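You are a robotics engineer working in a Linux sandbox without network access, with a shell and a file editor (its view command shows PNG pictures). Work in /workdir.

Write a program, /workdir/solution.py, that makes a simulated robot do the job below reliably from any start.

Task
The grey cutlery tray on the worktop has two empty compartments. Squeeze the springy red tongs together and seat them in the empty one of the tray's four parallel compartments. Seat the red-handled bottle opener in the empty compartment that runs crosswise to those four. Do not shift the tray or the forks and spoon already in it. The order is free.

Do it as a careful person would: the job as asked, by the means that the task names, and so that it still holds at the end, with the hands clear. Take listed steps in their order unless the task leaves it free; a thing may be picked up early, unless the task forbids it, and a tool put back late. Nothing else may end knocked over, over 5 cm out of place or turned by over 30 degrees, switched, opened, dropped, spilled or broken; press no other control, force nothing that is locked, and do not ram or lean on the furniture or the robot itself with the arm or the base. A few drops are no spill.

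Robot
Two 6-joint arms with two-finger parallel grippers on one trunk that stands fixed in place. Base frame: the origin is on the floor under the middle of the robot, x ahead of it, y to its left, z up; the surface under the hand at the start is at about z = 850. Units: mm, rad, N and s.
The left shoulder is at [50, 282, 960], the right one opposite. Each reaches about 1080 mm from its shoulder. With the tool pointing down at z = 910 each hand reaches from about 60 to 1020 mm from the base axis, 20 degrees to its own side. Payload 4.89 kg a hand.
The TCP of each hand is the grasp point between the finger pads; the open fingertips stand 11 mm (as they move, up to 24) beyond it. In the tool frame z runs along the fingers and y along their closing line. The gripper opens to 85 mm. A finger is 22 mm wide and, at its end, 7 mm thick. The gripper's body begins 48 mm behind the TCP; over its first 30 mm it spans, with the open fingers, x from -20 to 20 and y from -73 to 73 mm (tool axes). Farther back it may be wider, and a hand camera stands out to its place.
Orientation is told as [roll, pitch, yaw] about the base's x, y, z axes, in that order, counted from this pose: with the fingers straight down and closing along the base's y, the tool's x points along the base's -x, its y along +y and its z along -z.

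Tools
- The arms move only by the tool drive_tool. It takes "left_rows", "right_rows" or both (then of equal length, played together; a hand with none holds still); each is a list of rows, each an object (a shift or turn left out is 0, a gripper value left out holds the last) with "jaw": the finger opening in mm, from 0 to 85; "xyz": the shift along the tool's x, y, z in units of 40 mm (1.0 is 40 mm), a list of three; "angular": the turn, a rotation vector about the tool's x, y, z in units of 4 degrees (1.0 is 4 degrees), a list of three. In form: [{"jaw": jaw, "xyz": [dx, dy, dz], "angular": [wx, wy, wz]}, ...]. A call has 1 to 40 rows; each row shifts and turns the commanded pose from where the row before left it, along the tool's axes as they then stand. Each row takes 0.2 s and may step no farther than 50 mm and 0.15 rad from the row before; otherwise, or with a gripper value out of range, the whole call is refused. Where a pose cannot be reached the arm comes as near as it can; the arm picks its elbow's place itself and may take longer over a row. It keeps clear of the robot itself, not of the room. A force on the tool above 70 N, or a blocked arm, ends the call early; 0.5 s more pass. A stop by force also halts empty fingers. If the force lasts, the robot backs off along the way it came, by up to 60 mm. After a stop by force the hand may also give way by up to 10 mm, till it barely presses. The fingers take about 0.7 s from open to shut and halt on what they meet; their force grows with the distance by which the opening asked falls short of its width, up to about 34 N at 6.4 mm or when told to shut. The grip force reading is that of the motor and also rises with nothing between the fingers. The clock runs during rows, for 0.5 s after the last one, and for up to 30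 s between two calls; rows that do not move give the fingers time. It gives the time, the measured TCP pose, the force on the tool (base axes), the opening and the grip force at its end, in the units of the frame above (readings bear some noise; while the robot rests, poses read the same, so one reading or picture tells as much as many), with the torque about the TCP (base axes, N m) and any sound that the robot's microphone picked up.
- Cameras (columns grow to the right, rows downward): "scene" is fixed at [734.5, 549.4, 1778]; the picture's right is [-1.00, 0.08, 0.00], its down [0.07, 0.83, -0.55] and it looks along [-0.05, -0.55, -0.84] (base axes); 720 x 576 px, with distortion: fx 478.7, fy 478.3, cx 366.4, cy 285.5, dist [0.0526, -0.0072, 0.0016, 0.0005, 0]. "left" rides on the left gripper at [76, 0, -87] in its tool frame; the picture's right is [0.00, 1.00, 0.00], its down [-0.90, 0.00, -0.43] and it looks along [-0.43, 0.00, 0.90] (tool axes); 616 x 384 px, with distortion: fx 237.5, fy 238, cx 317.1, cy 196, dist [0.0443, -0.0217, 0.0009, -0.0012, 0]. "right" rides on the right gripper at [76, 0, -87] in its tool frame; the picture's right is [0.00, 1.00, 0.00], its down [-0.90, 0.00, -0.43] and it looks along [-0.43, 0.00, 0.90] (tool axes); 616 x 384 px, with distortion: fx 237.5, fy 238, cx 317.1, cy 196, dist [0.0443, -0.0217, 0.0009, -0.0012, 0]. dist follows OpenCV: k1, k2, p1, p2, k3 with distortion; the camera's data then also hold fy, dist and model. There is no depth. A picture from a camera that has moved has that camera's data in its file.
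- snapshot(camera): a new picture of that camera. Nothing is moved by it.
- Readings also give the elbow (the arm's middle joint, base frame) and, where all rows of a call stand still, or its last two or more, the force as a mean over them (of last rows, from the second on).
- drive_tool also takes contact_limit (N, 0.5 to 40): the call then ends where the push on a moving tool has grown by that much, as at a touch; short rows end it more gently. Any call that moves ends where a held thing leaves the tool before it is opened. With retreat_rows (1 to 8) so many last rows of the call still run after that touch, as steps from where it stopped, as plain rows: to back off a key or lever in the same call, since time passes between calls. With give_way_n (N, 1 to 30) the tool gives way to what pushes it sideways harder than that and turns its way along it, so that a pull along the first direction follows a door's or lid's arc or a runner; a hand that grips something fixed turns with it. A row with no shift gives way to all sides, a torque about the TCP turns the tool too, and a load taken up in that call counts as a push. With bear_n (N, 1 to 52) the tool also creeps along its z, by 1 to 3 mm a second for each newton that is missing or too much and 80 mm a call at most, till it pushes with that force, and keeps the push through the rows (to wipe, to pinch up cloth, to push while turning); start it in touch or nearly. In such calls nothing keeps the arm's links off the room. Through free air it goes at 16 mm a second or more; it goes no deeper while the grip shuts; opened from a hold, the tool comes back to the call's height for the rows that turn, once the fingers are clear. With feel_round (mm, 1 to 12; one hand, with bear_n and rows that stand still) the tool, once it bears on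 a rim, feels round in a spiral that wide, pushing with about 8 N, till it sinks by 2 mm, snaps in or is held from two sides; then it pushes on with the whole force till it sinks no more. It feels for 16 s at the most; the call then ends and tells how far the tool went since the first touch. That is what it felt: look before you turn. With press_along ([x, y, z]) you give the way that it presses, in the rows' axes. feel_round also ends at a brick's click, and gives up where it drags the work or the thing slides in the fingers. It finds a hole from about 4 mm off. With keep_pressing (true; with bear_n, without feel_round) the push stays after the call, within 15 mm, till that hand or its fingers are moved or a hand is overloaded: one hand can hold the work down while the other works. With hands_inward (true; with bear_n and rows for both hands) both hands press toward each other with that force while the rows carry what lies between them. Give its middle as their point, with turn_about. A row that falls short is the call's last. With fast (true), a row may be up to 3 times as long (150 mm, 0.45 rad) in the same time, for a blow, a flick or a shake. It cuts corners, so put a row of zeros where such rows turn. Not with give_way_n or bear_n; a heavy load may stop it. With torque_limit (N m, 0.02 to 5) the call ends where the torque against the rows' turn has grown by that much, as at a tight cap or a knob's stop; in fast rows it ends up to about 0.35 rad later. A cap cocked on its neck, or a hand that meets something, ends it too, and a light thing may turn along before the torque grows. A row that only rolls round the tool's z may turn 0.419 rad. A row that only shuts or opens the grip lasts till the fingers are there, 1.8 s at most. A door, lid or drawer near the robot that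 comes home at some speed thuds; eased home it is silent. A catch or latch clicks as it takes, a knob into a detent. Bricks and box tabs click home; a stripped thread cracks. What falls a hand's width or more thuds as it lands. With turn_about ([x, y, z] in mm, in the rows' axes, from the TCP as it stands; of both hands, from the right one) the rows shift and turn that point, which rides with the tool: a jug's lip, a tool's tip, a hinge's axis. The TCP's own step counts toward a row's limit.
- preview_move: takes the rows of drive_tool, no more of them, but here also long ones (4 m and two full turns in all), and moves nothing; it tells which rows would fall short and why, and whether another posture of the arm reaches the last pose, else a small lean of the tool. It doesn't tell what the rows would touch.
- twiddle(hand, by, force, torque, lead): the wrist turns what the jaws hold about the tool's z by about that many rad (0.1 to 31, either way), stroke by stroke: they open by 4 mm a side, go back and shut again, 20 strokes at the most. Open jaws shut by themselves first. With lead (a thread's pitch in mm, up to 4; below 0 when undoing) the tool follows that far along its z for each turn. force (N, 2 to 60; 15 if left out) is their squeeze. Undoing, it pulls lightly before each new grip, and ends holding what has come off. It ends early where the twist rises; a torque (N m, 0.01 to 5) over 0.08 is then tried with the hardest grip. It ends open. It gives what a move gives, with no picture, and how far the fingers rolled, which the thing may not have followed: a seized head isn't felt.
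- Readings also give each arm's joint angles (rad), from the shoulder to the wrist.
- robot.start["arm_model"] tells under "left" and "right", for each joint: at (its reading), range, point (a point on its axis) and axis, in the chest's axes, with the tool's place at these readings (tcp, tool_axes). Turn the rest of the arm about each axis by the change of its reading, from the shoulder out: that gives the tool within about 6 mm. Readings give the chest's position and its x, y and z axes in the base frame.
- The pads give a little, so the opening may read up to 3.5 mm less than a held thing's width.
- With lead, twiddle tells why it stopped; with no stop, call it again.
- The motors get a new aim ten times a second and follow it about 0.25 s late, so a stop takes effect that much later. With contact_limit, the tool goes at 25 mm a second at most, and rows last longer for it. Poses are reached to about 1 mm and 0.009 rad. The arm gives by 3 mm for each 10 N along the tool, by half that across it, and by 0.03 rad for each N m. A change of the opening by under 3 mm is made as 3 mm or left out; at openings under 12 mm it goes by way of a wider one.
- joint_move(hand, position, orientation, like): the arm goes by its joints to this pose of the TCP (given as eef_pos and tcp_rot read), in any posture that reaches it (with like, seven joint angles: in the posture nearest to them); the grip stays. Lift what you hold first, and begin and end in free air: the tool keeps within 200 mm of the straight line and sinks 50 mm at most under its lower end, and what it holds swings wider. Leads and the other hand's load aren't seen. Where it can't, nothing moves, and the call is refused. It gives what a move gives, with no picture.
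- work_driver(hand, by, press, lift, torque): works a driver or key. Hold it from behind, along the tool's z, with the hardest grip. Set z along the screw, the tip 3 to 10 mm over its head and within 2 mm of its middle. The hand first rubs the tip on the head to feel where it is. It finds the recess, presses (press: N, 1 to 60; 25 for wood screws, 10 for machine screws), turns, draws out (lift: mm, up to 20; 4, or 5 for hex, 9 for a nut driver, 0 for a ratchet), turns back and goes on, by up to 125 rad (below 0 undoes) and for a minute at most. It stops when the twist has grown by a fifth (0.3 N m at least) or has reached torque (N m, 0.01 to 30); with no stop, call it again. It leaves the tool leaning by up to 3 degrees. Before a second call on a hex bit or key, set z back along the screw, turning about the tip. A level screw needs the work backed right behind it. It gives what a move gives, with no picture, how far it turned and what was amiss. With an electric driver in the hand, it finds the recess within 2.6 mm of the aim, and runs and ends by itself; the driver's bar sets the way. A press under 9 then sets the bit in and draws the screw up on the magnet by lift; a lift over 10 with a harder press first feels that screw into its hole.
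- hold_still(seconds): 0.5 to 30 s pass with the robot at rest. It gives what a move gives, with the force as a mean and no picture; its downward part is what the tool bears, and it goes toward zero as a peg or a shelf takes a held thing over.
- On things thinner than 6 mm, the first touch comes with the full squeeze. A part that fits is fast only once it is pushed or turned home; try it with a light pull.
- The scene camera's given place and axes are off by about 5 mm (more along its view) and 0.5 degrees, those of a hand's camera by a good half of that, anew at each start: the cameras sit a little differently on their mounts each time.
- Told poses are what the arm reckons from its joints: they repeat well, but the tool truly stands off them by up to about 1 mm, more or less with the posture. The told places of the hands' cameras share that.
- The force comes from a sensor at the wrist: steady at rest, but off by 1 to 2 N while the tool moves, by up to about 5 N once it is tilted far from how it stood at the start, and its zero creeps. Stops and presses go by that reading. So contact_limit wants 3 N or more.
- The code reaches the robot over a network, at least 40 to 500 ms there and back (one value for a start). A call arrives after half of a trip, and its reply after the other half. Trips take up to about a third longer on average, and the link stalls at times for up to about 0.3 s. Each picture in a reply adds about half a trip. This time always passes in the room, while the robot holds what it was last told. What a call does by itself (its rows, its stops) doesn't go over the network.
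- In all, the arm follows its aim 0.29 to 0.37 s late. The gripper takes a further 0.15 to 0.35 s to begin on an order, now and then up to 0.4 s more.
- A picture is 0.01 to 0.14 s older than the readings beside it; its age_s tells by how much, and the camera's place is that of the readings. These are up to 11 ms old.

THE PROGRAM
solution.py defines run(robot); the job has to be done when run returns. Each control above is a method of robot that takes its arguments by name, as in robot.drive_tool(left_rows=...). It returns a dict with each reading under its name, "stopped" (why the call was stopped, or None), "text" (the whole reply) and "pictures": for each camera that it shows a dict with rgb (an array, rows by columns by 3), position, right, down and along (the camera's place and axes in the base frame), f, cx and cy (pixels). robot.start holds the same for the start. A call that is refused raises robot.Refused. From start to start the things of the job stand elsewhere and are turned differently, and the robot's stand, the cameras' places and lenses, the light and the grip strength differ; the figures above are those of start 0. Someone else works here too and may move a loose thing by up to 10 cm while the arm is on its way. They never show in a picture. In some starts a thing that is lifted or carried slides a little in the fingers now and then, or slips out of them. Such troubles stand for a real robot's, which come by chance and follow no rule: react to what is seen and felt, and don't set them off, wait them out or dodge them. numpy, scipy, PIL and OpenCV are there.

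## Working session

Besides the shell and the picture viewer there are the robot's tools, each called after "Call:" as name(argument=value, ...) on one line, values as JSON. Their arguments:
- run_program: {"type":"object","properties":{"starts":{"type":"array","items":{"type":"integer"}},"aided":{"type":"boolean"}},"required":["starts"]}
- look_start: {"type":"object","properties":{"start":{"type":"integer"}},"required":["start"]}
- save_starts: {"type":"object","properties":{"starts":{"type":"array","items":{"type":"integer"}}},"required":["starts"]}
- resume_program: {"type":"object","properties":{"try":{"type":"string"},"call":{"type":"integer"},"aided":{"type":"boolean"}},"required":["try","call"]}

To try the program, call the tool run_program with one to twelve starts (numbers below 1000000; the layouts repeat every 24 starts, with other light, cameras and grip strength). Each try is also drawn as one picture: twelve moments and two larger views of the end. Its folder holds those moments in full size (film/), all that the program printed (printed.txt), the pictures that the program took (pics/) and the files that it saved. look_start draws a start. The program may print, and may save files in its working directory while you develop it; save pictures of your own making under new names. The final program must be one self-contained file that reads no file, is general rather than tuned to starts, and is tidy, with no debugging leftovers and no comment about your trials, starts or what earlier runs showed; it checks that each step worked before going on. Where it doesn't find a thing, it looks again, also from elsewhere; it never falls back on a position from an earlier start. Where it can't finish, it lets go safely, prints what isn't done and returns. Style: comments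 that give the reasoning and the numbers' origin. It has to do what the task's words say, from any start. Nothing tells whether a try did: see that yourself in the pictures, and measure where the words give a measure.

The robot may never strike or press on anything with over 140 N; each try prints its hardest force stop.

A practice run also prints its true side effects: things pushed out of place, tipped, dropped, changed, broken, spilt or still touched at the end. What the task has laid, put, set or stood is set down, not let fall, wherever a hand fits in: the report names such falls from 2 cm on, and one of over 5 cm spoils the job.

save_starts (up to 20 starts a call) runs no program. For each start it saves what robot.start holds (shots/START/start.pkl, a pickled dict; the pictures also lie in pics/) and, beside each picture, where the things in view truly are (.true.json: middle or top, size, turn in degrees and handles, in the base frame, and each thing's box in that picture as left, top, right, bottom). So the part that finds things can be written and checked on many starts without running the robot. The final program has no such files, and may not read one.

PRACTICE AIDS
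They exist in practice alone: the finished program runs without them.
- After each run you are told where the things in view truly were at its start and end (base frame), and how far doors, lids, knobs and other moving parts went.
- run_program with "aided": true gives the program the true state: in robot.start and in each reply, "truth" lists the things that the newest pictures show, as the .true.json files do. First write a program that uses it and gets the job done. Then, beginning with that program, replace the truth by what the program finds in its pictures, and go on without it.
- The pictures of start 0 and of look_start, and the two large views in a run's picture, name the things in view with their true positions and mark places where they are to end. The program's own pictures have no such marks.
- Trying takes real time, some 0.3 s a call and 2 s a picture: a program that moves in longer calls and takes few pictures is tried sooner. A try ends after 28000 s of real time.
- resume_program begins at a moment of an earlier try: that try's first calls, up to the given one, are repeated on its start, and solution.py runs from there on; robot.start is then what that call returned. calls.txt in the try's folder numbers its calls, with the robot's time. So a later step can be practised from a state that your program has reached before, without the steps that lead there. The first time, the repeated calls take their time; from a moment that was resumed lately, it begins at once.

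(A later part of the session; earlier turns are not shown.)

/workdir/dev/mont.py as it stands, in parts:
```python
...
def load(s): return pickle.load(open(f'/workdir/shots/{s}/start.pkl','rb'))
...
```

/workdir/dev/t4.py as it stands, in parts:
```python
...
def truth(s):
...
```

```bash
cd /workdir/dev; cat p5_arm.py p6_job.py p9_dev.py
```

```text
# ---------------------------------------------------------------- the arms

class Arm:
    """One arm with its gripper and camera."""

    # From the arm model: upper arm and forearm add up to 817, the last joint rolls
    # +-3.025. A little is kept in hand of both.
    STRETCH, ROLL = 810.0, 2.99
    STILL = {"xyz": [0.0, 0.0, 0.0]}

    def __init__(self, robot, side):
        self.robot, self.side = robot, side
        self.sign = 1 if side == "left" else -1
        self.mount = np.zeros(6)
        self._read(robot.start)
        # Rows add to the commanded pose, not to the measured one, so it is kept here.
        self.aim = self.tool

    def _read(self, reply):
        def reading(name):
            return np.array(reply[f"{self.side}_{name}"], float)

        axes = Rotation.from_euler("xyz", reading("tcp_rot")).as_matrix() @ np.diag([-1.0, 1.0, -1.0])
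        self.tool = Pose(reading("eef_pos"), axes)
        self.opening, self.squeeze = float(reading("grip_width")), float(reading("gripper_force"))
        self.force, self.moment = reading("contact_force"), reading("moment")

    def posture(self, tool):
        """Shoulder-to-wrist distance, the last joint's angle, and the way the arm points.

        The lengths are the arm model's: its foot, the wrist's 134 mm offset from the
        arm's plane, the 100 mm wrist link, and 242 mm from there to the TCP.
        """
        x, _, z = tool.axes.T
        wrist = tool.at - 242 * z - (60, 420 * self.sign, 960)
        swing = np.arcsin(min(134 / np.hypot(*wrist[:2]), 1))
        azimuth = np.arctan2(wrist[1], wrist[0]) + self.sign * swing
        link = np.cross(z, heading(azimuth + np.pi / 2))
        link /= np.linalg.norm(link)
        span = wrist - 100 * link
        roll = np.arctan2(-x @ np.cross(link, z), -x @ link)
        return np.hypot(span @ heading(azimuth), span[2]), roll, heading(azimuth)

    def nearest(self, tool):
        """This pose, drawn in and turned back as far as the arm's limits ask."""
        for _ in range(4):
            stretch, roll, outward = self.posture(tool)
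            tool = Pose(tool.at - max(stretch - self.STRETCH, 0) * outward,
                        turn("z", np.clip(roll, -self.ROLL, self.ROLL) - roll) @ tool.axes)
        return tool

    def _path(self, goal, step):
        start = self.aim
        # The hand turns the way that doesn't lead through the last joint's stop.
        roll = self.posture(goal)[1] - self.posture(start)[1]
        twist = roll + wrap(goal.yaw - start.yaw - roll)
        lean = Rotation.from_matrix((turn("z", twist) @ start.axes).T @ goal.axes).as_rotvec()
        count = int(max(np.linalg.norm(goal.at - start.at) / step,
                        (abs(twist) + np.linalg.norm(lean)) / min(step / 100, 0.12))) + 1
        return [self.nearest(Pose(start.at + t * (goal.at - start.at),
                                  turn("z", t * twist) @ start.axes).moved(spin=t * lean))
                for t in np.arange(1, count + 1) / count]

    def _drive(self, rows, **options):
        reply = self.robot.drive_tool(**{f"{self.side}_rows": rows}, **options)
        self._read(reply)
        return reply["stopped"]

    def feel(self, goal, step, limit=None):
        """Go straight to the goal, step mm a row; tell why it stopped early, if it did."""
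        path = [self.aim] + self._path(self.nearest(goal), step)
        steps = [a.relate(b) for a, b in zip(path, path[1:])]
        rows = [{"xyz": (s.at / 40).tolist(),
                 "angular": (Rotation.from_matrix(s.axes).as_rotvec(degrees=True) / 4).tolist()}
                for s in steps] + [self.STILL] * 2      # time to settle for a picture
        options = {"contact_limit": limit} if limit else {}
        stopped = None
        while rows and not stopped:
            stopped, rows = self._drive(rows[:40], **options), rows[40:]
        if not stopped and np.linalg.norm(self.tool.at - path[-1].at) > 6:
            stopped = "the arm fell short"
        self.aim = self.tool if stopped else path[-1]
        return stopped

    def move(self, goal, step=36):
        """Go through free air."""
        stopped = self.feel(goal, step)
        if stopped:
            raise Trouble(f"the {self.side} arm was stopped: {stopped}")

    def rise(self, height):
        if self.aim.at[2] < height - 1:
            self.move(self.aim.raised(height - self.aim.at[2]))

    def set_jaw(self, opening):
        self._drive([{"jaw": float(opening)}] + [self.STILL] * 3)

    def view(self, picture):
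        return View(picture, self.mount, self.tool, self.opening)

    def look(self):
        return self.view(self.robot.snapshot(camera=self.side)["pictures"][self.side])


def pointing_down(x, y, z, camera_side):
    """Tool pose with the fingers straight down and the camera toward that heading."""
    return level(x, y, z, camera_side).moved(spin=(np.pi, 0, 0))


# ---------------------------------------------------------------- the job

LOOKOUT = TABLE + 240
CARRY = TABLE + 140


def grip_at(along, height, camera_side, pitch, roll=0.0):
    """Tool pose in a thing's frame: the pads meet its axis at x = along."""
    on_axis = pointing_down(along, 0, 0, camera_side).moved(spin=(0, pitch, 0)).moved(spin=(roll, 0, 0))
    return on_axis.moved((0, 0, -height))


Tongs.open_to, Tongs.held_width, Tongs.let_go_at, Tongs.held_spread = 54, 12.8, 33, -0.131
Tongs.slant = np.radians(8)
Tongs.grips = [(0.0, grip_at(98, 18, 0, 0.3))]
Tongs.middle = 125.5
Opener.open_to, Opener.held_width, Opener.let_go_at, Opener.held_spread = 42, 22, 28, 0.0
Opener.slant = 0.0
Opener.middle = 0.0
Opener.grips = [(abs(pitch) + 5 * abs(roll) + 0.02 * side, grip_at(-20, 16.5, side, pitch, roll))
                for side in (0, np.pi) for pitch in (0, 0.15, 0.3, -0.15) for roll in (0, 0.08, -0.08)]


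def seats(shape, lane):
    height = FLOOR + shape.rest_height
    if shape is Tongs:
        return [(0.0, level(lane_middle(lane), np.mean(LANE_ENDS), height, yaw).moved((-shape.middle, 0, 0)))
                for yaw in (np.pi / 2, -np.pi / 2)]
    return [(abs(x) / 300, level(x, CROSS_MIDDLE, height, yaw)) for yaw in (0, np.pi) for x in (0, 30, -30, 56, -56)]


def slanted(shape, seat, sign):
    return seat.moved((shape.middle, 0, 0), (0, 0, sign * shape.slant)).moved((-shape.middle, 0, 0))


def inverse(pose):
    return pose.relate(level(0, 0, 0, 0))


@dataclass
class Plan:
    arm: Arm
    grip: Pose
    seat: Pose
    entry: Pose


ENTRY = RIM - FLOOR + 10


class Job:
    def __init__(self, robot):
        self.robot = robot
        self.arms = [Arm(robot, side) for side in ("left", "right")]
        pictures = robot.start["pictures"]
        self.first = [arm.view(pictures[arm.side]) for arm in self.arms] + [View(pictures["scene"])]
        self.tray = None
        self.lane = None
        self.surveyed = set()

    def park(self, arm):
        arm.rise(CARRY)
        arm.move(pointing_down(480, arm.sign * 470, LOOKOUT + 20, np.pi))

    def use(self, arm):
        for other in self.arms:
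            if other is not arm and other.sign * other.aim.at[1] < 450:
                self.park(other)
        arm.rise(CARRY)

    def survey(self, arm):
        self.use(arm)
        views = []
        x, y, _ = self.tray.at
        facing = np.arctan2(*arm.posture(pointing_down(x, y, LOOKOUT, 0))[2][1::-1]) + np.pi
        for swing in (0, -1.6, 1.6):
            arm.move(pointing_down(x, y, LOOKOUT, facing + swing))
            views.append(arm.look())
        self.tray, share = fit_tray(views, find_tray(views)[0], calibrate=True)
        note("survey", self, arm, share=share)
        if share < 0.6:
            raise Trouble("the tray is not where it seemed to be")
        self.surveyed.add(arm)
        if self.lane is None:
            clutter = lane_clutter(views, self.tray)
            self.lane = int(np.nanargmin(clutter))
            note("clutter", self, arm, clutter=clutter)

    def plan(self, shape, pose):
        best = (np.inf, None)
        for arm in self.arms:
            for grip_cost, grip in shape.grips:
                stretch, roll, _ = arm.posture(pose.carry(grip).raised(40))
                if stretch > arm.STRETCH:
                    continue
                pick_cost = grip_cost + max(abs(roll) - arm.ROLL, 0) * 3 + max(-arm.sign * pose.at[1], 0) / 400
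                for seat_cost, seat in seats(shape, self.lane):
                    for sign in (1, -1):
                        entry = slanted(shape, seat, sign)
                        ends = [arm.posture(self.tray.carry(p).carry(grip).raised(ENTRY)) for p in (seat, entry)]
                        far, rolled = max(e[0] for e in ends), max(abs(e[1]) for e in ends)
                        if far > arm.STRETCH - 3 or rolled > arm.ROLL - 0.03 or abs(ends[0][1] - ends[1][1]) > 1:
                            continue
                        cost = pick_cost + seat_cost + max(far - 760, 0) / 300 + abs(ends[0][1] - roll) / 30
                        if cost < best[0]:
                            best = (cost, Plan(arm, grip, seat, entry))
        if best[1] is None:
            raise Trouble(f"no arm reaches both the {shape.name} and the compartment")
        return best[1]

    def sight(self, views, shape):
        best = (0.0, None)
        for view in views:
            rough, score = search_shape(view, shape, TABLE + shape.rest_height)
            if score < 0.4:
                continue
            guesses = [rough] + ([rough.moved((-51, 0, 0), (0, 0, np.pi))] if shape is Opener else [])
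            for guess in guesses:
                pose, share = fit_shape([view], shape, guess, (10, 10, 0, 0, 0, 0.1, 0.01 * (shape is Tongs)), (7, 4, 2.5))
                if score + share > best[0]:
                    best = (score + share, pose)
        return best[1], best[0]

    def pick(self, shape, pose):
        for _ in range(4):
            plan = self.plan(shape, pose)
            arm = plan.arm
            if arm not in self.surveyed:
                self.survey(arm)
            self.use(arm)
            grip = pose.carry(plan.grip)
            above = pointing_down(*grip.at[:2], LOOKOUT - 25, grip.yaw)
            if arm.opening < 80:
                arm.set_jaw(85)
            for shift in ((-50, -70, 0), (-50, 70, 0), (-10, 0, 0)):
                arm.move(above.moved(shift))
                view = arm.look()
                note("stereo", self, arm)
            seen, quality = self.sight([view], shape)
            note("hover", self, arm, shape, seen, quality=quality)
            if quality < 1.2:
                raise Trouble("lost sight")
            moved = np.abs(seen.carry(plan.grip).at - grip.at).max() > 25 or abs(wrap(seen.yaw - pose.yaw)) > 0.2
            pose = seen
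            if moved:
                continue
            grip = pose.carry(plan.grip)
            arm.set_jaw(shape.open_to)
            arm.move(grip.raised(100))
            arm.move(grip.raised(45))
            seen, share = fit_shape([arm.look()], shape, pose, (5, 5, 0, 0, 0, 0.05, 0))
            note("near", self, arm, shape, seen, share=share)
            if share < 0.6:
                continue
            pose = seen
            grip = pose.carry(plan.grip)
            if arm.feel(grip, 4, limit=5):
                continue
            seen, share = fit_shape([arm.look()], shape, pose, (5, 5, 0, 0, 0, 0.05, 0))
            note("low", self, arm, shape, seen, share=share)
            if share < 0.5 or np.linalg.norm(seen.at - pose.at) > 8:
                continue
            arm.set_jaw(0)
            note("shut", self, arm)
            if abs(arm.opening - shape.held_width) < 4:
                return plan
            arm.set_jaw(shape.open_to)
        raise Trouble(f"could not take the {shape.name}")

    def in_hand(self, arm, shape, held, view):
        if arm.opening < shape.held_width - 5:
            raise Trouble(f"the {shape.name} left the fingers")
        pose, share = fit_shape([view], shape, arm.tool.carry(held), (10, 1.5, 2, 0.01, 0.03, 0.01, 0.003 * (shape is Tongs)))
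        note("held", self, arm, shape, pose, share=share, off=arm.tool.carry(held).relate(pose))
        return arm.tool.relate(pose)

    def place(self, shape, plan):
        arm = plan.arm
        held = replace(inverse(plan.grip), spread=shape.held_spread)

        def tool_for(seat):
            return self.tray.carry(seat).carry(inverse(held))

        self.in_hand(arm, shape, held, arm.look())
        arm.rise(CARRY)
        self.in_hand(arm, shape, held, arm.look())
        via = np.r_[min(arm.aim.at[0], 580), arm.aim.at[1:]]
        above = tool_for(plan.entry.moved((40 * (shape is Tongs), 0, 0)))
        arm.move(replace(arm.aim, at=via))
        arm.move(replace(above, at=via))
        arm.move(above.raised(CARRY - above.at[2]))
        view = arm.look()
        self.tray, share = fit_tray([view], self.tray)
        note("tray", self, arm, share=share)
        self.in_hand(arm, shape, held, view)
        arm.move(tool_for(plan.entry).raised(ENTRY), 15)
        seen = self.in_hand(arm, shape, held, arm.look())
        slid = held.inner(seen.at)[0]
        held = held.moved((slid, 0, 0))
        arm.move(tool_for(plan.entry).raised(ENTRY), 15)
        stopped = arm.feel(tool_for(plan.entry).raised(4), 2.5, limit=4)
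        note("entered", self, arm, stopped=stopped)
        if stopped:
            raise Trouble("caught")
        arm.feel(tool_for(plan.seat).raised(4), 2.5)
        note("straight", self, arm)
        stopped = arm.feel(tool_for(plan.seat).raised(-4), 1, limit=3)
        note("floor", self, arm, stopped=stopped, dz=arm.tool.at[2] - tool_for(plan.seat).at[2])
        arm.set_jaw(shape.let_go_at)
        note("open", self, arm)
        if arm.squeeze > 0.8:
            arm.set_jaw(shape.let_go_at + 3.1)
            note("open", self, arm)
        arm.move(arm.aim.raised(45), 5)
        arm.rise(CARRY + 50)
        arm.set_jaw(85)
        view = arm.look()
        self.tray, share = fit_tray([view], self.tray)
        note("tray", self, arm, share=share)
        pose, share = fit_shape([view], shape, replace(self.tray.carry(plan.seat), spread=-0.03 * (shape is Tongs)), (5, 5, 5, 0.02, 0.03, 0.05, 0.02 * (shape is Tongs)))
        note("seated", self, arm, shape, pose, share=share, off=self.tray.carry(plan.seat).relate(pose))


def run(robot):
    job = Job(robot)
    job.tray = find_tray(job.first)[0]
    job.survey(job.arms[1])
    for shape in (Tongs, Opener):
        try:
            pose, quality = job.sight(job.first, shape)
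            note("first", job, job.arms[0], shape, pose, quality=quality)
            job.place(shape, job.pick(shape, pose))
        except Trouble as trouble:
            print("TROUBLE", trouble)
            for arm in job.arms:
                arm.look()
            robot.snapshot(camera="scene")
            note("trouble", job, job.arms[0], shape)
            return
    for arm in job.arms:
        job.park(arm)


# ---- development only
import pickle
LOG, TRUTH = [], {}
_run = run


class Spy:
    def __init__(s, robot):
        s.r, s.start, s.t, s.n = robot, robot.start, 0, 0
        s.take(robot.start)

    def take(s, d):
        for t in d.get("truth", []) or []:
            if "centre" in t:
                TRUTH[t["name"]] = t
        s.t = d.get("t", s.t)
        TRUTH["t"], TRUTH["n"] = s.t, s.n

    def __getattr__(s, k):
        def call(**a):
            d = getattr(s.r, k)(**a)
            s.n += 1
            s.take(d)
            LOG.append(("call", s.n, k, {x: y for x, y in d.items() if x != "pictures"}))
            if d.get("stopped") and "contact_limit" not in a:
                print("STOP", s.n, d["stopped"])
            return d
        return call


def fmt(v):
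    if isinstance(v, Pose):
        return fmt(v.at) + fmt(np.degrees(Rotation.from_matrix(v.axes).as_rotvec())) + f"s{v.spread:.3f}"
    if isinstance(v, np.ndarray):
        return "[" + " ".join(f"{x:.1f}" if abs(v).max() > .5 else f"{x:.3f}" for x in v) + "]"
    return f"{v:.2f}" if isinstance(v, float) else str(v)[:60]


def note(tag, job, arm, shape=None, pose=None, **k):
    o = f"{TRUTH['n']} t{TRUTH['t']:.0f} {tag} {arm.side[0]}"
    if shape is not None and pose is not None:
        o += " " + fmt(pose)
    if shape is not None and shape.name in TRUTH:
        t = TRUTH[shape.name]
        o += f" T{t['centre']} {t['yaw']} {t.get('tilt')}"
    if tag in ("survey", "tray"):
        o += f" {fmt(job.tray.at[:2])} {np.degrees(job.tray.yaw):.2f}"
        if tag == "survey":
            o += f" m{fmt(arm.mount[:3])}{fmt(np.degrees(arm.mount[3:]))}"
    if tag in ("shut", "entered", "straight", "floor", "open"):
        o += f" w{arm.opening} g{arm.squeeze} F{fmt(arm.force)} M{fmt(arm.moment)}"
    o += "".join(f" {x}={fmt(y)}" for x, y in k.items())
    LOG.append(("note", TRUTH["n"], tag, dict(side=arm.side, mount=arm.mount.copy(), opening=arm.opening, tool=(arm.tool.at, arm.tool.axes),
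                tray=None if job.tray is None else (job.tray.at, job.tray.axes), shape=shape and shape.name,
                pose=None if pose is None else (pose.at, pose.axes, pose.spread), truth=dict(TRUTH))))
    open("notes.txt", "a").write(o + "\n")


def run(robot):
    try:
        _run(Spy(robot))
    finally:
        pickle.dump(LOG, open("log.pkl", "wb"))
```

```bash
cd /workdir/dev; cat common.py t4.py t10.py calls.py tile.py; ls ../runs; ls ../runs/013_start7 ../runs/013_start7/pics | head -60; nproc
```

```text
import pickle,json,numpy as np,cv2,time
from scipy.spatial.transform import Rotation
from t4 import truth
from tile import tile
np.set_printoptions(precision=2,suppress=True,linewidth=200)
R0=np.diag([-1.,1,-1])
def start_views(L,s):
    d=pickle.load(open(f'/workdir/shots/{s}/start.pkl','rb'));V={}
    for h in('left','right'):
        tool=L.Pose(np.array(d[h+'_eef_pos']),Rotation.from_euler('xyz',d[h+'_tcp_rot']).as_matrix()@R0)
        V[h]=L.View(d['pictures'][h],None,tool,d[h+'_grip_width']);V[h].rgb=d['pictures'][h]['rgb']
    V['scene']=L.View(d['pictures']['scene']);V['scene'].rgb=d['pictures']['scene']['rgb']
    return V
def tool_from_pic(L,p):
    A=np.array([p['right'],p['down'],p['along']]);M=np.array([[0,1,0],[-.9027,0,-.4304],[-.4304,0,.9027]])
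    R=A.T@M;return L.Pose(np.array(p['position'])-R@[76,0,-87.3],R)
def picview(L,path,opening=85,mount=None):
    p=json.load(open(path[:-4]+'.json'));p['rgb']=cv2.imread(path)[:,:,::-1].copy()
    v=L.View(p,mount,tool_from_pic(L,p),opening);v.rgb=p['rgb'];v.tool=tool_from_pic(L,p);return v
STARTS=list(range(26))+[48,49]
def true_pose(L,t):
    p=L.level(*t['centre'],np.radians(t['yaw']))
    return p.moved((-126.5,-16.5,0)) if t['name']=='tongs' else p
def draw(L,v,shape,pose,sc=2):
    im=cv2.resize(v.rgb[:,:,::-1],None,fx=sc,fy=sc,interpolation=cv2.INTER_CUBIC)
    cs,_=cv2.findContours(cv2.resize((v.clear<.5).astype(np.uint8),None,fx=sc,fy=sc),cv2.RETR_LIST,cv2.CHAIN_APPROX_SIMPLE);cv2.drawContours(im,cs,-1,(255,200,0),1)
    if pose is not None:
      for p in shape.parts(pose.spread):
        q=(v.project(pose.outer(p))+.5)*sc-.5;cv2.polylines(im,[cv2.convexHull((np.clip(q,-5e3,5e3)*16).astype(np.int32))],True,(0,255,0),1,cv2.LINE_AA,4)
    return im
import json,numpy as np
from scipy.spatial.transform import Rotation as Rot
R0=np.diag([-1.,1,-1])
def rot(yaw,pitch=0.): return Rot.from_euler('z',yaw).as_matrix()@R0@Rot.from_euler('y',pitch).as_matrix()
def u(a): return np.array([np.cos(a),np.sin(a),0])
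def kin(side,p,R):
    sg=1 if side=='left' else -1
    W=p-242*R[:,2]-[60,420*sg,960];rho=np.hypot(*W[:2]);phi=np.arctan2(W[1],W[0])+sg*np.arcsin(134/rho)
    r,n=u(phi),u(phi+np.pi/2);a=np.cross(R[:,2],n);a/=np.linalg.norm(a);V=W-100*a
    return np.hypot(V@r,V[2]),np.degrees(np.arctan2(-R[:,0]@np.cross(a,R[:,2]),-R[:,0]@a))
def truth(s):
    T={}
    for c in ['scene','left','right']:
        for t in json.load(open(f'/workdir/shots/{s}/pics/000_{c}.true.json'))['things']:
            k=t['name']
            if 'top' in t and k=='cutlery tray':k='g1' if t['size'][0]<100 else 'g2'
            if k=='mug' and k in T and T[k]['centre'][1]>t['centre'][1]:continue
            T[k]=t
    y=np.radians(T['g2']['yaw']);T['tray']=np.r_[(np.array(T['g2']['top'])-138*u(y+np.pi/2))[:2],y]
    if 'cutlery tray' in T:T['tray'][:2]=T['cutlery tray']['centre'][:2]
    return T
if __name__=='__main__':
  for s in range(24):
    T=truth(s);y=np.radians(T['tongs']['yaw']);H=np.array(T['tongs']['centre'])-126.5*u(y)-16.5*u(y+np.pi/2);g=H+100*u(y);g[2]=882
    def rel(t): d=np.array(t['centre'])-g;return int(d@u(y)),int(d@u(y+np.pi/2))
    tr=T['tray'];d=g-[tr[0],tr[1],0];dt=np.hypot(max(abs(d@u(tr[2]))-145,0),max(abs(d@u(tr[2]+np.pi/2))-180,0))
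    o=f"{s:2d} tum{rel(T['tumbler'])} tray {dt:.0f} pick %.0f %.0f |"%kin('right',g,rot(y+np.pi,.15))
    for fl in(0,1):
        ty=tr[2]+np.pi/2+fl*np.pi;G=np.array(T['g1']['top'])-28*u(ty);G[2]=990
        o+=' '+' '.join('%.0f/%.0f'%kin('right',G,rot(ty+np.pi,p)) for p in(0,.3))+' |'
    y=np.radians(T['bottle opener']['yaw']);g=np.array(T['bottle opener']['centre'])-12*u(y);d=np.array(T['cereal bowl']['centre'])-g
    o+=f" bowl {np.hypot(*d[:2])-75:.0f} R:%.0f "%kin('right',g+[0,0,100],rot(0))[0]
    G=np.array(T['g2']['top']);G[2]=960
    o+=' L %.0f R %.0f'%tuple(min(kin(a,G+k*u(tr[2]),rot(0))[0] for k in(-55,0,55)) for a in('left','right'))
    print(o)
from common import *
import lib as L
class R:
    def __init__(s,n): s.start=pickle.load(open(f'/workdir/shots/{n}/start.pkl','rb'))
for s in range(24):
    T=truth(s);job=L.Job(R(s));job.tray=L.level(T['tray'][0],T['tray'][1],0,T['tray'][2]);job.lane=3;o=f'{s:2d}'
    for sh in (L.Tongs,L.Opener):
        tp=true_pose(L,T[sh.name]);t=time.time()
        try:
            p=job.plan(sh,tp);g=p.grip
            a=p.arm.posture(tp.carry(g));b=p.arm.posture(job.tray.carry(p.entry).carry(g).raised(L.ENTRY))
            o+=f' | {p.arm.side:5s} z{g.axes[:2,2]} cam{np.degrees(g.yaw):4.0f} seat {p.seat.at[0]:4.0f} {np.degrees(p.seat.yaw):4.0f} pick {a[0]:.0f}/{np.degrees(a[1]):4.0f} put {b[0]:.0f}/{np.degrees(b[1]):4.0f} {time.time()-t:.1f}s'
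        except L.Trouble as e:o+=' | NONE'
        p,q=job.sight(job.first,sh);o+=f' q{q:.2f} {tp.inner(p.at)[:2].round()} {np.degrees(L.wrap(p.yaw-tp.yaw)):.0f}'
    print(o)
import pickle,sys,numpy as np
r,a,b=sys.argv[1],int(sys.argv[2]),int(sys.argv[3])
side=sys.argv[4] if len(sys.argv)>4 else 'right'
for e in pickle.load(open(f'/workdir/runs/{r}/log.pkl','rb')):
    if e[0]=='call' and a<=e[1]<=b:
        d=e[3];T={t['name']:t for t in d.get('truth',[]) or [] if 'centre' in t}
        g=lambda k:d.get(side+'_'+k)
        o=f"{e[1]} {e[2][:5]} "
        if 't' in d:o+=f"t{d['t']} {g('eef_pos')} {g('tcp_rot')} q7 {g('joint angles')[-1]} w{g('grip_width')} g{g('gripper_force')} F{g('contact_force')} M{g('moment')} {d.get('stopped') or ''} {d.get('sound','')}"
        for k in('tongs',):
            if k in T:o+=f" T{T[k]['centre']} {T[k]['yaw']} {T[k]['tilt']}"
        print(o)
import sys,cv2,numpy as np,os
def tile(ims,n):
    h=max(i.shape[0] for i in ims);w=max(i.shape[1] for i in ims)
    ims=[cv2.copyMakeBorder(i,0,h-i.shape[0],0,w-i.shape[1],cv2.BORDER_CONSTANT) for i in ims]
    while len(ims)%n: ims.append(ims[0]*0)
    return np.vstack([np.hstack(ims[i:i+n]) for i in range(0,len(ims),n)])
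if __name__=='__main__':
    out=sys.argv[1];n=int(sys.argv[2]);sc=float(sys.argv[3])
    ims=[]
    for f in sys.argv[4:]:
        im=cv2.imread(f);im=cv2.resize(im,None,fx=sc,fy=sc,interpolation=cv2.INTER_CUBIC if sc>1 else cv2.INTER_AREA)
        cv2.putText(im,os.path.basename(f)[:-4],(5,18),0,0.6,(0,0,255),2);ims.append(im)
    cv2.imwrite(out,tile(ims,n))
003_start0
004_start15
005_start15
006_start15
007_start15
008_start15
009_start15
010_start15
011_start15
012_start0
012_start1
012_start2
012_start3
013_start10
013_start11
013_start4
013_start5
013_start6
013_start7
013_start8
013_start9
014_start11
014_start12
014_start13
014_start29
014_start35
014_start5
015_start5
016_start6
../runs/013_start7:
calls.txt
film
film.png
log.pkl
notes.txt
pics
printed.txt
solution.py

../runs/013_start7/pics:
000_left.json
000_left.png
000_right.json
000_right.png
000_scene.json
000_scene.png
004_right.json
004_right.png
007_right.json
007_right.png
010_right.json
010_right.png
013_right.json
013_right.png
015_right.json
015_right.png
017_right.json
017_right.png
022_right.json
022_right.png
025_right.json
025_right.png
027_right.json
027_right.png
029_right.json
029_right.png
035_right.json
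035_right.png
037_right.json
037_right.png
049_right.json
049_right.png
053_left.json
053_left.png
056_left.json
056_left.png
059_left.json
059_left.png
062_left.json
062_left.png
064_left.json
064_left.png
066_left.json
066_left.png
071_left.json
071_left.png
074_left.json
074_left.png
076_left.json
2
```

View /workdir/start0/pics/000_scene.png

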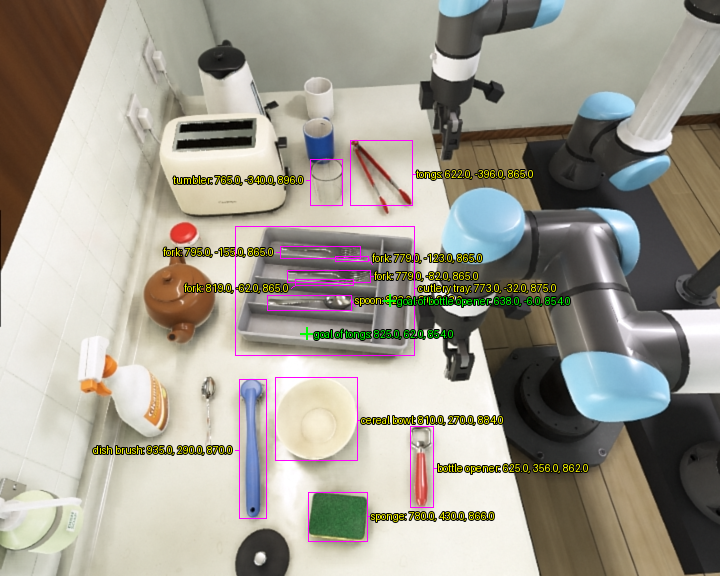

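```bash
cd /workdir/dev; cat ../runs/013_start7/notes.txt | cut -c1-220; P=../runs/013_start7/pics; python3 tile.py m0.png 3 1 $P/013_right.png $P/015_right.png $P/017_right.png $P/022_right.png $P/025_right.png $P/027_right.png $P/029_right.png $P/035_right.png $P/037_right.png $P/049_right.png
```

```text
7 t20 survey r [698.3 -40.1] -90.53 m[0.8 1.3 5.4][0.059 -0.015 -0.000] share=1.00
7 t20 clutter r clutter=[0.114 0.108 0.186 0.017]
7 t20 first l [568.7 -459.1 865.0][0.0 0.0 97.8]s-0.002 T[537.0, -334.0, 865.0] 98.0 0 quality=2.00
9 t33 stereo r
11 t35 stereo r
13 t37 stereo r
13 t37 hover r [568.6 -457.9 865.0][0.0 0.0 97.6]s0.000 T[537.0, -334.0, 865.0] 98.0 0 quality=1.86
17 t43 near r [568.2 -457.1 865.0][0.0 0.0 97.7]s0.000 T[537.0, -334.0, 865.0] 98.0 0 share=0.93
19 t47 low r [568.2 -456.3 865.0][0.0 0.0 97.7]s0.000 T[537.0, -334.0, 865.0] 98.0 0 share=0.90
20 t49 shut r w12.9 g22.7 F[-0.9 -0.3 1.9] M[0.190 -0.210 -0.090]
21 t49 held r [569.4 -458.6 865.4][-0.2 -0.9 97.5]s-0.132 T[555.0, -332.0, 865.0] 90.0 0 share=0.90 off=[-1.9 0.1 0.6][-0.485 -0.356 -0.224]s-0.132
23 t52 held r [568.7 -458.5 971.6][-0.4 -0.5 97.4]s-0.132 T[555.0, -332.0, 972.0] 90.0 0 share=0.88 off=[-1.6 0.5 0.1][-0.441 -0.169 -0.434]s-0.132
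27 t60 tray r [698.6 -40.3] -90.55 share=0.95
27 t60 held r [750.9 -129.8 971.7][-1.7 0.7 -172.8]s-0.132 T[625.0, -143.0, 972.0] -180.0 0 share=0.88 off=[-1.2 1.1 0.2][-0.5 -0.9 -0.5]s-0.132
29 t62 held r [790.5 -124.6 923.7][0.2 0.7 -172.7]s-0.131 T[665.0, -138.0, 924.0] -180.0 0 share=0.90 off=[-0.9 0.5 0.0][-0.316 0.258 -0.317]s-0.131
31 t69 entered r w12.9 g22.1 F[-0.9 -0.3 -0.5] M[0.040 -0.210 0.010] stopped=None
32 t72 straight r w12.9 g23.1 F[-0.6 -0.4 -1.0] M[0.010 -0.220 0.040]
33 t73 floor r w12.9 g22.7 F[-1.1 -0.2 0.1] M[0.020 -0.240 -0.010] stopped=stopped in row 7 (right hand): the force on the tool changed dz=-0.20
34 t76 open r w33.1 g0.4 F[-1.3 0.3 -0.3] M[-0.010 -0.220 0.010]
38 t83 tray r [698.3 -39.9] -90.72 share=0.97
38 t83 seated r [787.8 -152.8 867.0][-0.3 0.1 176.2]s-0.129 T[712.0, -141.0, 893.0] 171.0 23 share=0.33 off=[1.6 9.7 -2.0][0.1 0.2 -3.0]s-0.129
38 t83 first l [464.1 384.6 861.5][0.0 0.0 -72.0]s0.000 T[458.0, 384.0, 862.0] -72.0 0 quality=2.00
45 t104 survey l [696.9 -39.5] -90.24 m[2.3 -0.5 3.8][0.147 0.097 0.124] share=0.95
47 t111 stereo l
49 t113 stereo l
51 t115 stereo l
51 t115 hover l [457.9 384.2 861.5][0.0 0.0 -72.5]s0.000 T[458.0, 384.0, 862.0] -72.0 0 quality=2.00
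55 t121 near l [456.5 385.5 861.5][0.0 0.0 -72.3]s0.000 T[458.0, 384.0, 862.0] -72.0 0 share=1.00
57 t125 low l [456.2 386.5 861.5][0.0 0.0 -72.4]s0.000 T[458.0, 384.0, 862.0] -72.0 0 share=0.94
58 t127 shut l w22.1 g23.0 F[-0.500 -0.100 0.400] M[0.030 -0.080 0.010]
59 t127 held l [455.2 386.4 860.7][-0.9 -1.0 -72.8]s0.000 T[457.0, 383.0, 862.0] -71.0 1 share=0.72 off=[-1.4 -0.3 -1.7][-0.0 -1.1 -0.4]s0.000
61 t130 held l [455.1 385.8 973.8][-0.9 -1.0 -72.0]s0.000 T[457.0, 383.0, 973.0] -71.0 1 share=0.79 off=[-1.0 -0.3 -0.3][-0.0 -1.1 0.4]s0.000
65 t137 tray l [696.5 -40.3] -90.18 share=0.90
65 t137 held l [829.1 -9.3 972.6][-0.4 -0.2 -89.4]s0.000 T[830.0, -12.0, 973.0] -89.0 1 share=0.81 off=[-1.1 -0.6 -0.9][0.0 -0.3 0.8]s0.000
67 t140 held l [832.4 -12.1 921.5][-1.8 -1.6 -89.2]s0.000 T[834.0, -14.0, 921.0] -89.0 1 share=0.76 off=[-0.8 -0.7 -0.1][-0.0 -2.1 1.1]s0.000
69 t146 entered l w22.1 g22.9 F[-0.3 -1.0 -0.6] M[0.140 -0.050 0.000] stopped=None
70 t148 straight l w22.1 g22.7 F[-0.3 -0.8 -0.4] M[0.120 -0.040 0.000]
71 t150 floor l w22.1 g23.1 F[-0.8 -0.5 1.5] M[0.030 -0.100 0.000] stopped=stopped in row 7 (left hand): the force on the tool changed  dz=0.30
72 t152 open l w27.6 g0.1 F[-0.8 -0.2 0.8] M[0.030 -0.110 0.000]
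76 t159 tray l [696.8 -40.2] -90.22 share=0.95
76 t159 seated l [834.0 -13.9 864.2][-0.0 0.1 -89.9]s0.000 T[834.0, -15.0, 866.0] -89.0 0 share=1.00 off=[3.1 -0.9 -1.3][-0.081 0.047 0.340]s0.000
```

View /workdir/dev/m0.png

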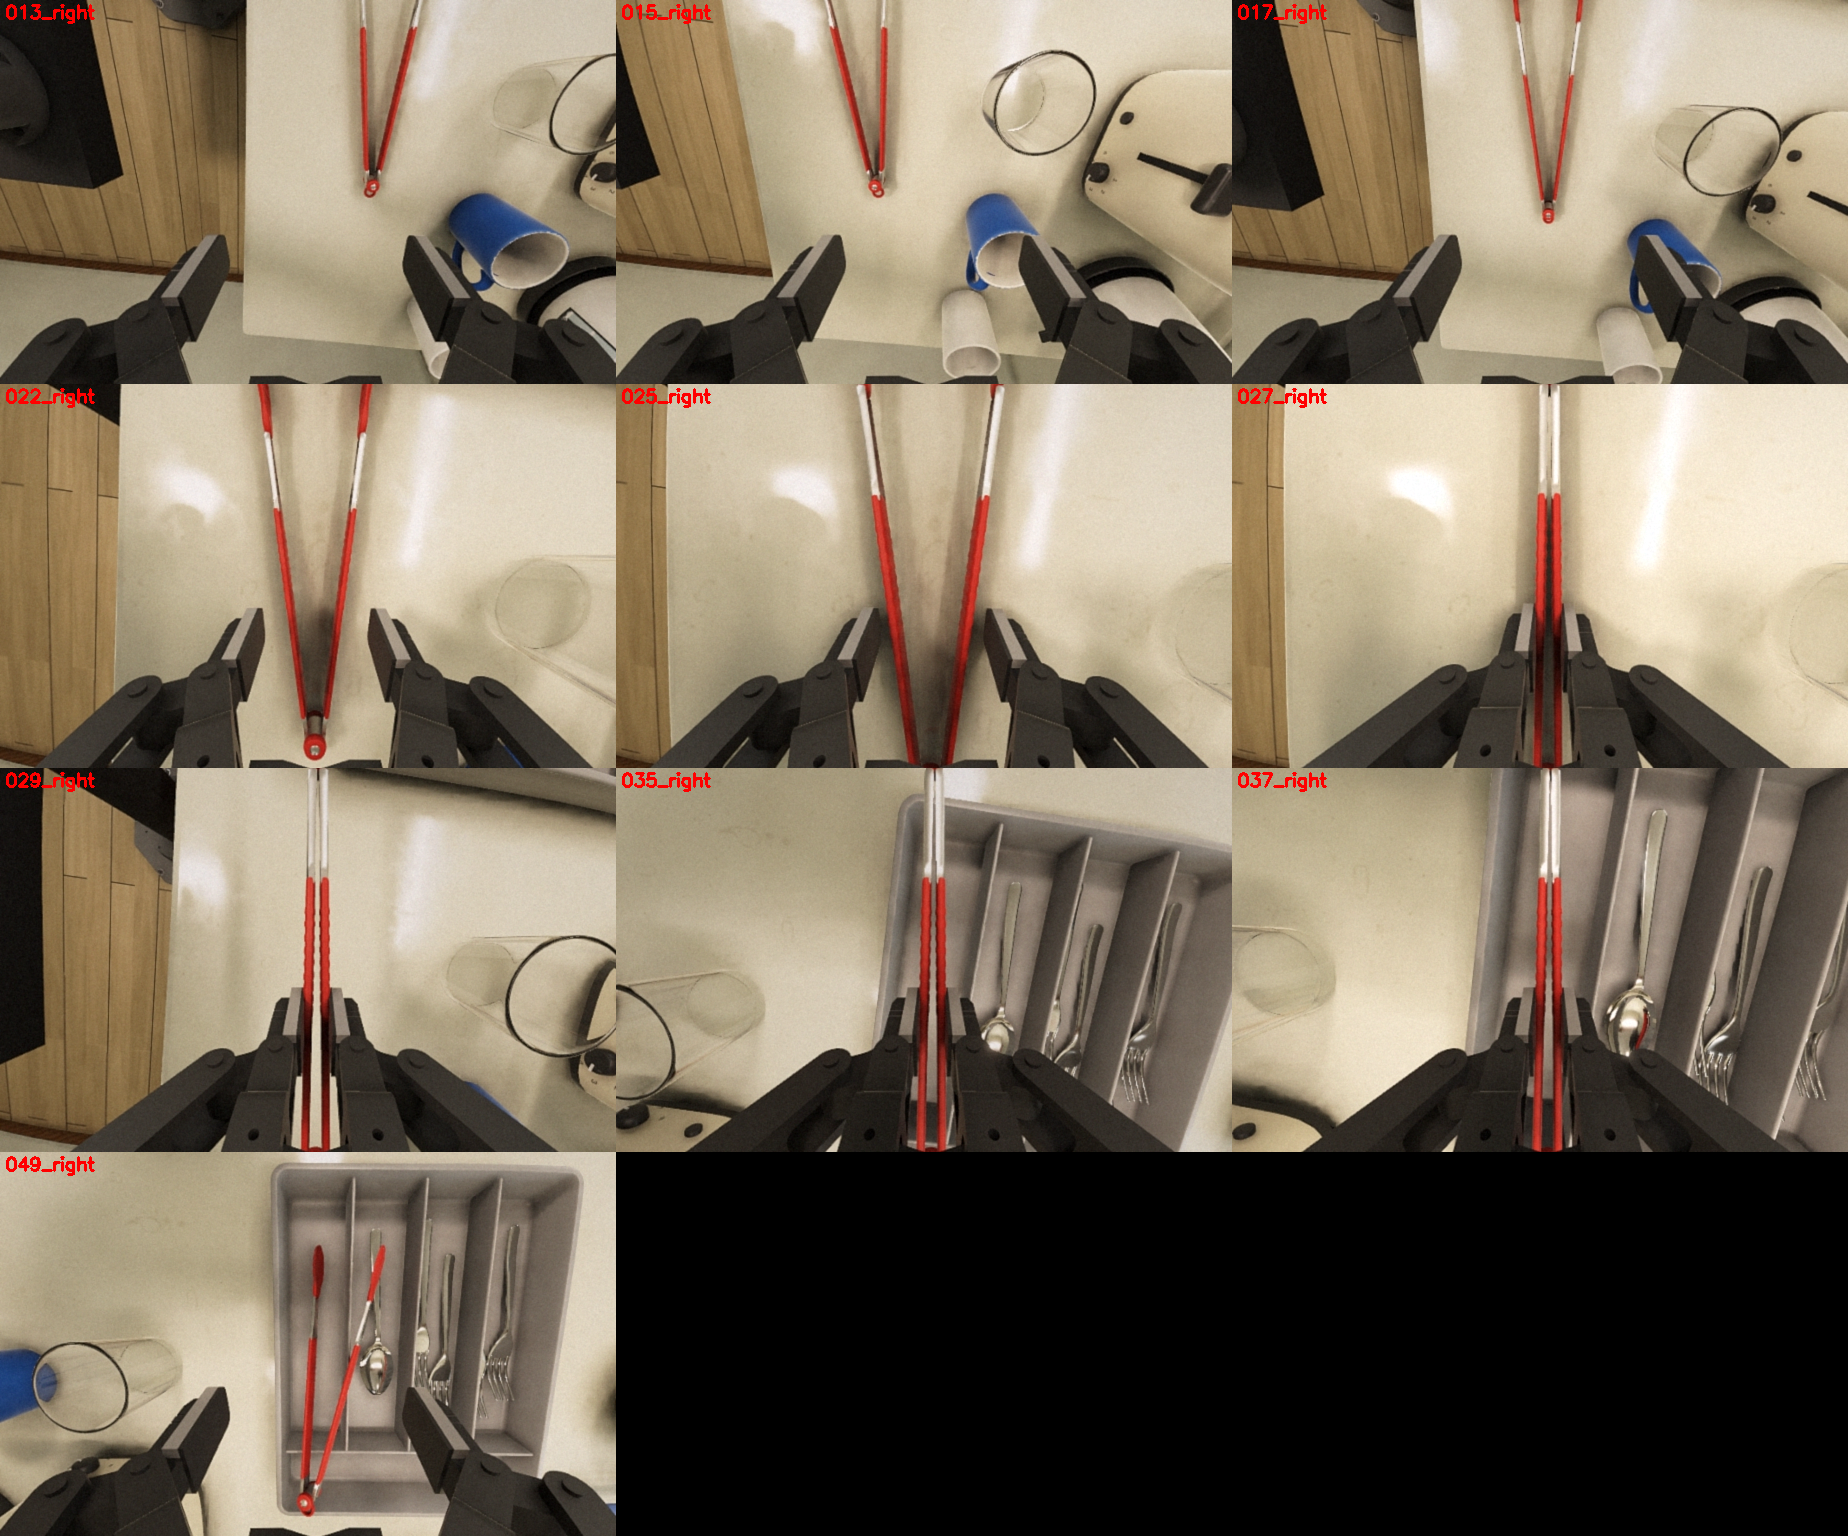

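```bash
cd /workdir/dev; python3 t4.py | cut -c1-60; python3 - <<'E'
from t4 import *
for s in (0,7,10):
    T=truth(s)
    for k,t in T.items():
        if k not in('tray','g1','g2','fork'): print(s,k,t.get('centre'),t.get('size'),t.get('yaw'))
import json
print(json.load(open('/workdir/runs/013_start7/pics/013_right.json')))
E
head -30 ../runs/013_start7/calls.txt | cut -c1-150
```

```text
 0 tum(27, -137) tray 255 pick 515 -53 | 859/-34 919/-30 | 8
 1 tum(43, -122) tray 84 pick 503 178 | 725/-31 786/-28 | 68
 2 tum(-111, 190) tray 81 pick 400 26 | 570/164 500/162 | 61
 3 tum(202, 90) tray 212 pick 318 175 | 731/-24 798/-21 | 68
 4 tum(57, 238) tray 180 pick 374 133 | 687/-113 646/-108 | 
 5 tum(1, 190) tray 176 pick 387 101 | 690/-34 748/-30 | 654
 6 tum(-123, 131) tray 111 pick 450 28 | 591/169 517/168 | 6
 7 tum(-4, -158) tray 174 pick 419 -69 | 593/166 521/165 | 6
 8 tum(-39, 253) tray 175 pick 376 94 | 828/-15 901/-13 | 78
 9 tum(205, -56) tray 287 pick 317 -112 | 593/159 526/158 | 
10 tum(-39, -237) tray 319 pick 474 -15 | 634/170 559/169 | 
11 tum(-73, 115) tray 193 pick 404 93 | 689/-16 760/-14 | 64
12 tum(-115, 230) tray 131 pick 336 79 | 682/-94 664/-88 | 6
13 tum(-165, -53) tray 117 pick 439 -20 | 481/171 406/170 | 
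14 tum(56, 170) tray 158 pick 461 98 | 673/162 603/161 | 719
15 tum(32, 139) tray 121 pick 468 77 | 610/165 539/164 | 657
16 tum(126, -88) tray 86 pick 430 176 | 610/165 539/164 | 65
17 tum(121, 207) tray 190 pick 384 120 | 673/162 603/161 | 7
18 tum(133, -213) tray 216 pick 312 -90 | 591/169 517/168 | 
19 tum(165, -116) tray 223 pick 432 -97 | 858/-17 930/-15 | 
20 tum(102, -189) tray 320 pick 406 -57 | 519/167 447/165 | 
21 tum(-49, -111) tray 205 pick 426 -55 | 735/-39 789/-35 | 
22 tum(-113, 115) tray 193 pick 447 105 | 692/-56 727/-50 | 
23 tum(143, -175) tray 339 pick 374 -58 | 705/-41 757/-36 | 
0 tongs [622.0, -396.0, 865.0] [269.0, 45.0, 30.0] 111.0
0 bottle opener [625.0, 356.0, 862.0] [140.0, 41.0, 23.0] -98.0
0 cereal bowl [810.0, 270.0, 884.0] [150.0, 148.0, 68.0] -90.0
0 sponge [780.0, 430.0, 866.0] None None
0 tumbler [765.0, -340.0, 896.0] [80.0, 78.0, 92.0] -90.0
0 cutlery tray [773.0, -32.0, 875.0] [290.0, 360.0, 50.0] 79.0
0 spoon [823.0, -8.0, 863.0] [189.0, 39.0, 18.0] 171.0
0 dish brush [935.0, 290.0, 870.0] [250.0, 50.0, 39.0] -87.0
7 tongs [537.0, -334.0, 865.0] [269.0, 45.0, 30.0] 98.0
7 bottle opener [458.0, 384.0, 862.0] [140.0, 41.0, 23.0] -72.0
7 cereal bowl [760.0, 270.0, 884.0] [150.0, 148.0, 68.0] -90.0
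7 cutlery tray [698.0, -39.0, 875.0] [290.0, 360.0, 50.0] -90.0
7 spoon [653.0, -72.0, 863.0] [189.0, 39.0, 18.0] 2.0
7 tumbler [715.0, -340.0, 896.0] [80.0, 78.0, 92.0] -90.0
7 sponge [730.0, 430.0, 866.0] None None
7 dish brush [885.0, 290.0, 870.0] [250.0, 50.0, 39.0] -87.0
7 mug [725.0, -510.0, 897.0] [116.0, 78.0, 95.0] -110.0
7 toaster cancel button [825.0, -340.0, 888.0] None None
10 tongs [541.0, -527.0, 865.0] [269.0, 45.0, 30.0] 136.0
10 bottle opener [541.0, 202.0, 862.0] [140.0, 41.0, 23.0] 112.0
10 cereal bowl [810.0, 220.0, 884.0] [150.0, 148.0, 68.0] -90.0
10 cutlery tray [760.0, -70.0, 875.0] [290.0, 360.0, 50.0] -90.0
10 spoon [715.0, -103.0, 863.0] [189.0, 39.0, 18.0] 2.0
10 tumbler [765.0, -390.0, 896.0] [80.0, 78.0, 92.0] -90.0
10 sponge [780.0, 380.0, 866.0] None None
10 mug [775.0, -560.0, 897.0] [116.0, 78.0, 95.0] -110.0
{'position': [483.4, -351.7, 1150.9], 'right': [0.9911, 0.1335, 0.0046], 'down': [0.1189, -0.8966, 0.4264], 'along': [0.0611, -0.4221, -0.9044], 'f': 237.5, 'cx': 317.1, 'cy': 196.0, 'fy': 238.0, 'dist': [0.0443, -0.0217, 0.0009, -0.0012, 0], 'model': 'radial', 'age_s': 0.106}
1 6.3 s drive_tool
2 9.3 s drive_tool
3 9.3 s snapshot
4 13.4 s drive_tool
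5 13.5 s snapshot
6 20.1 s drive_tool
7 20.2 s snapshot
8 32.6 s drive_tool
9 32.7 s snapshot
10 34.7 s drive_tool
11 34.8 s snapshot
12 36.7 s drive_tool
13 36.7 s snapshot
14 39.6 s drive_tool
15 41.4 s drive_tool
16 42.9 s drive_tool
17 43.0 s snapshot
18 46.8 s drive_tool
19 46.9 s snapshot
20 49.4 s drive_tool
21 49.5 s snapshot
22 51.5 s drive_tool
23 51.6 s snapshot
24 53.1 s drive_tool
25 57.1 s drive_tool
26 59.6 s drive_tool
27 59.7 s snapshot
28 62.1 s drive_tool
29 62.2 s snapshot
30 63.8 s drive_tool
```

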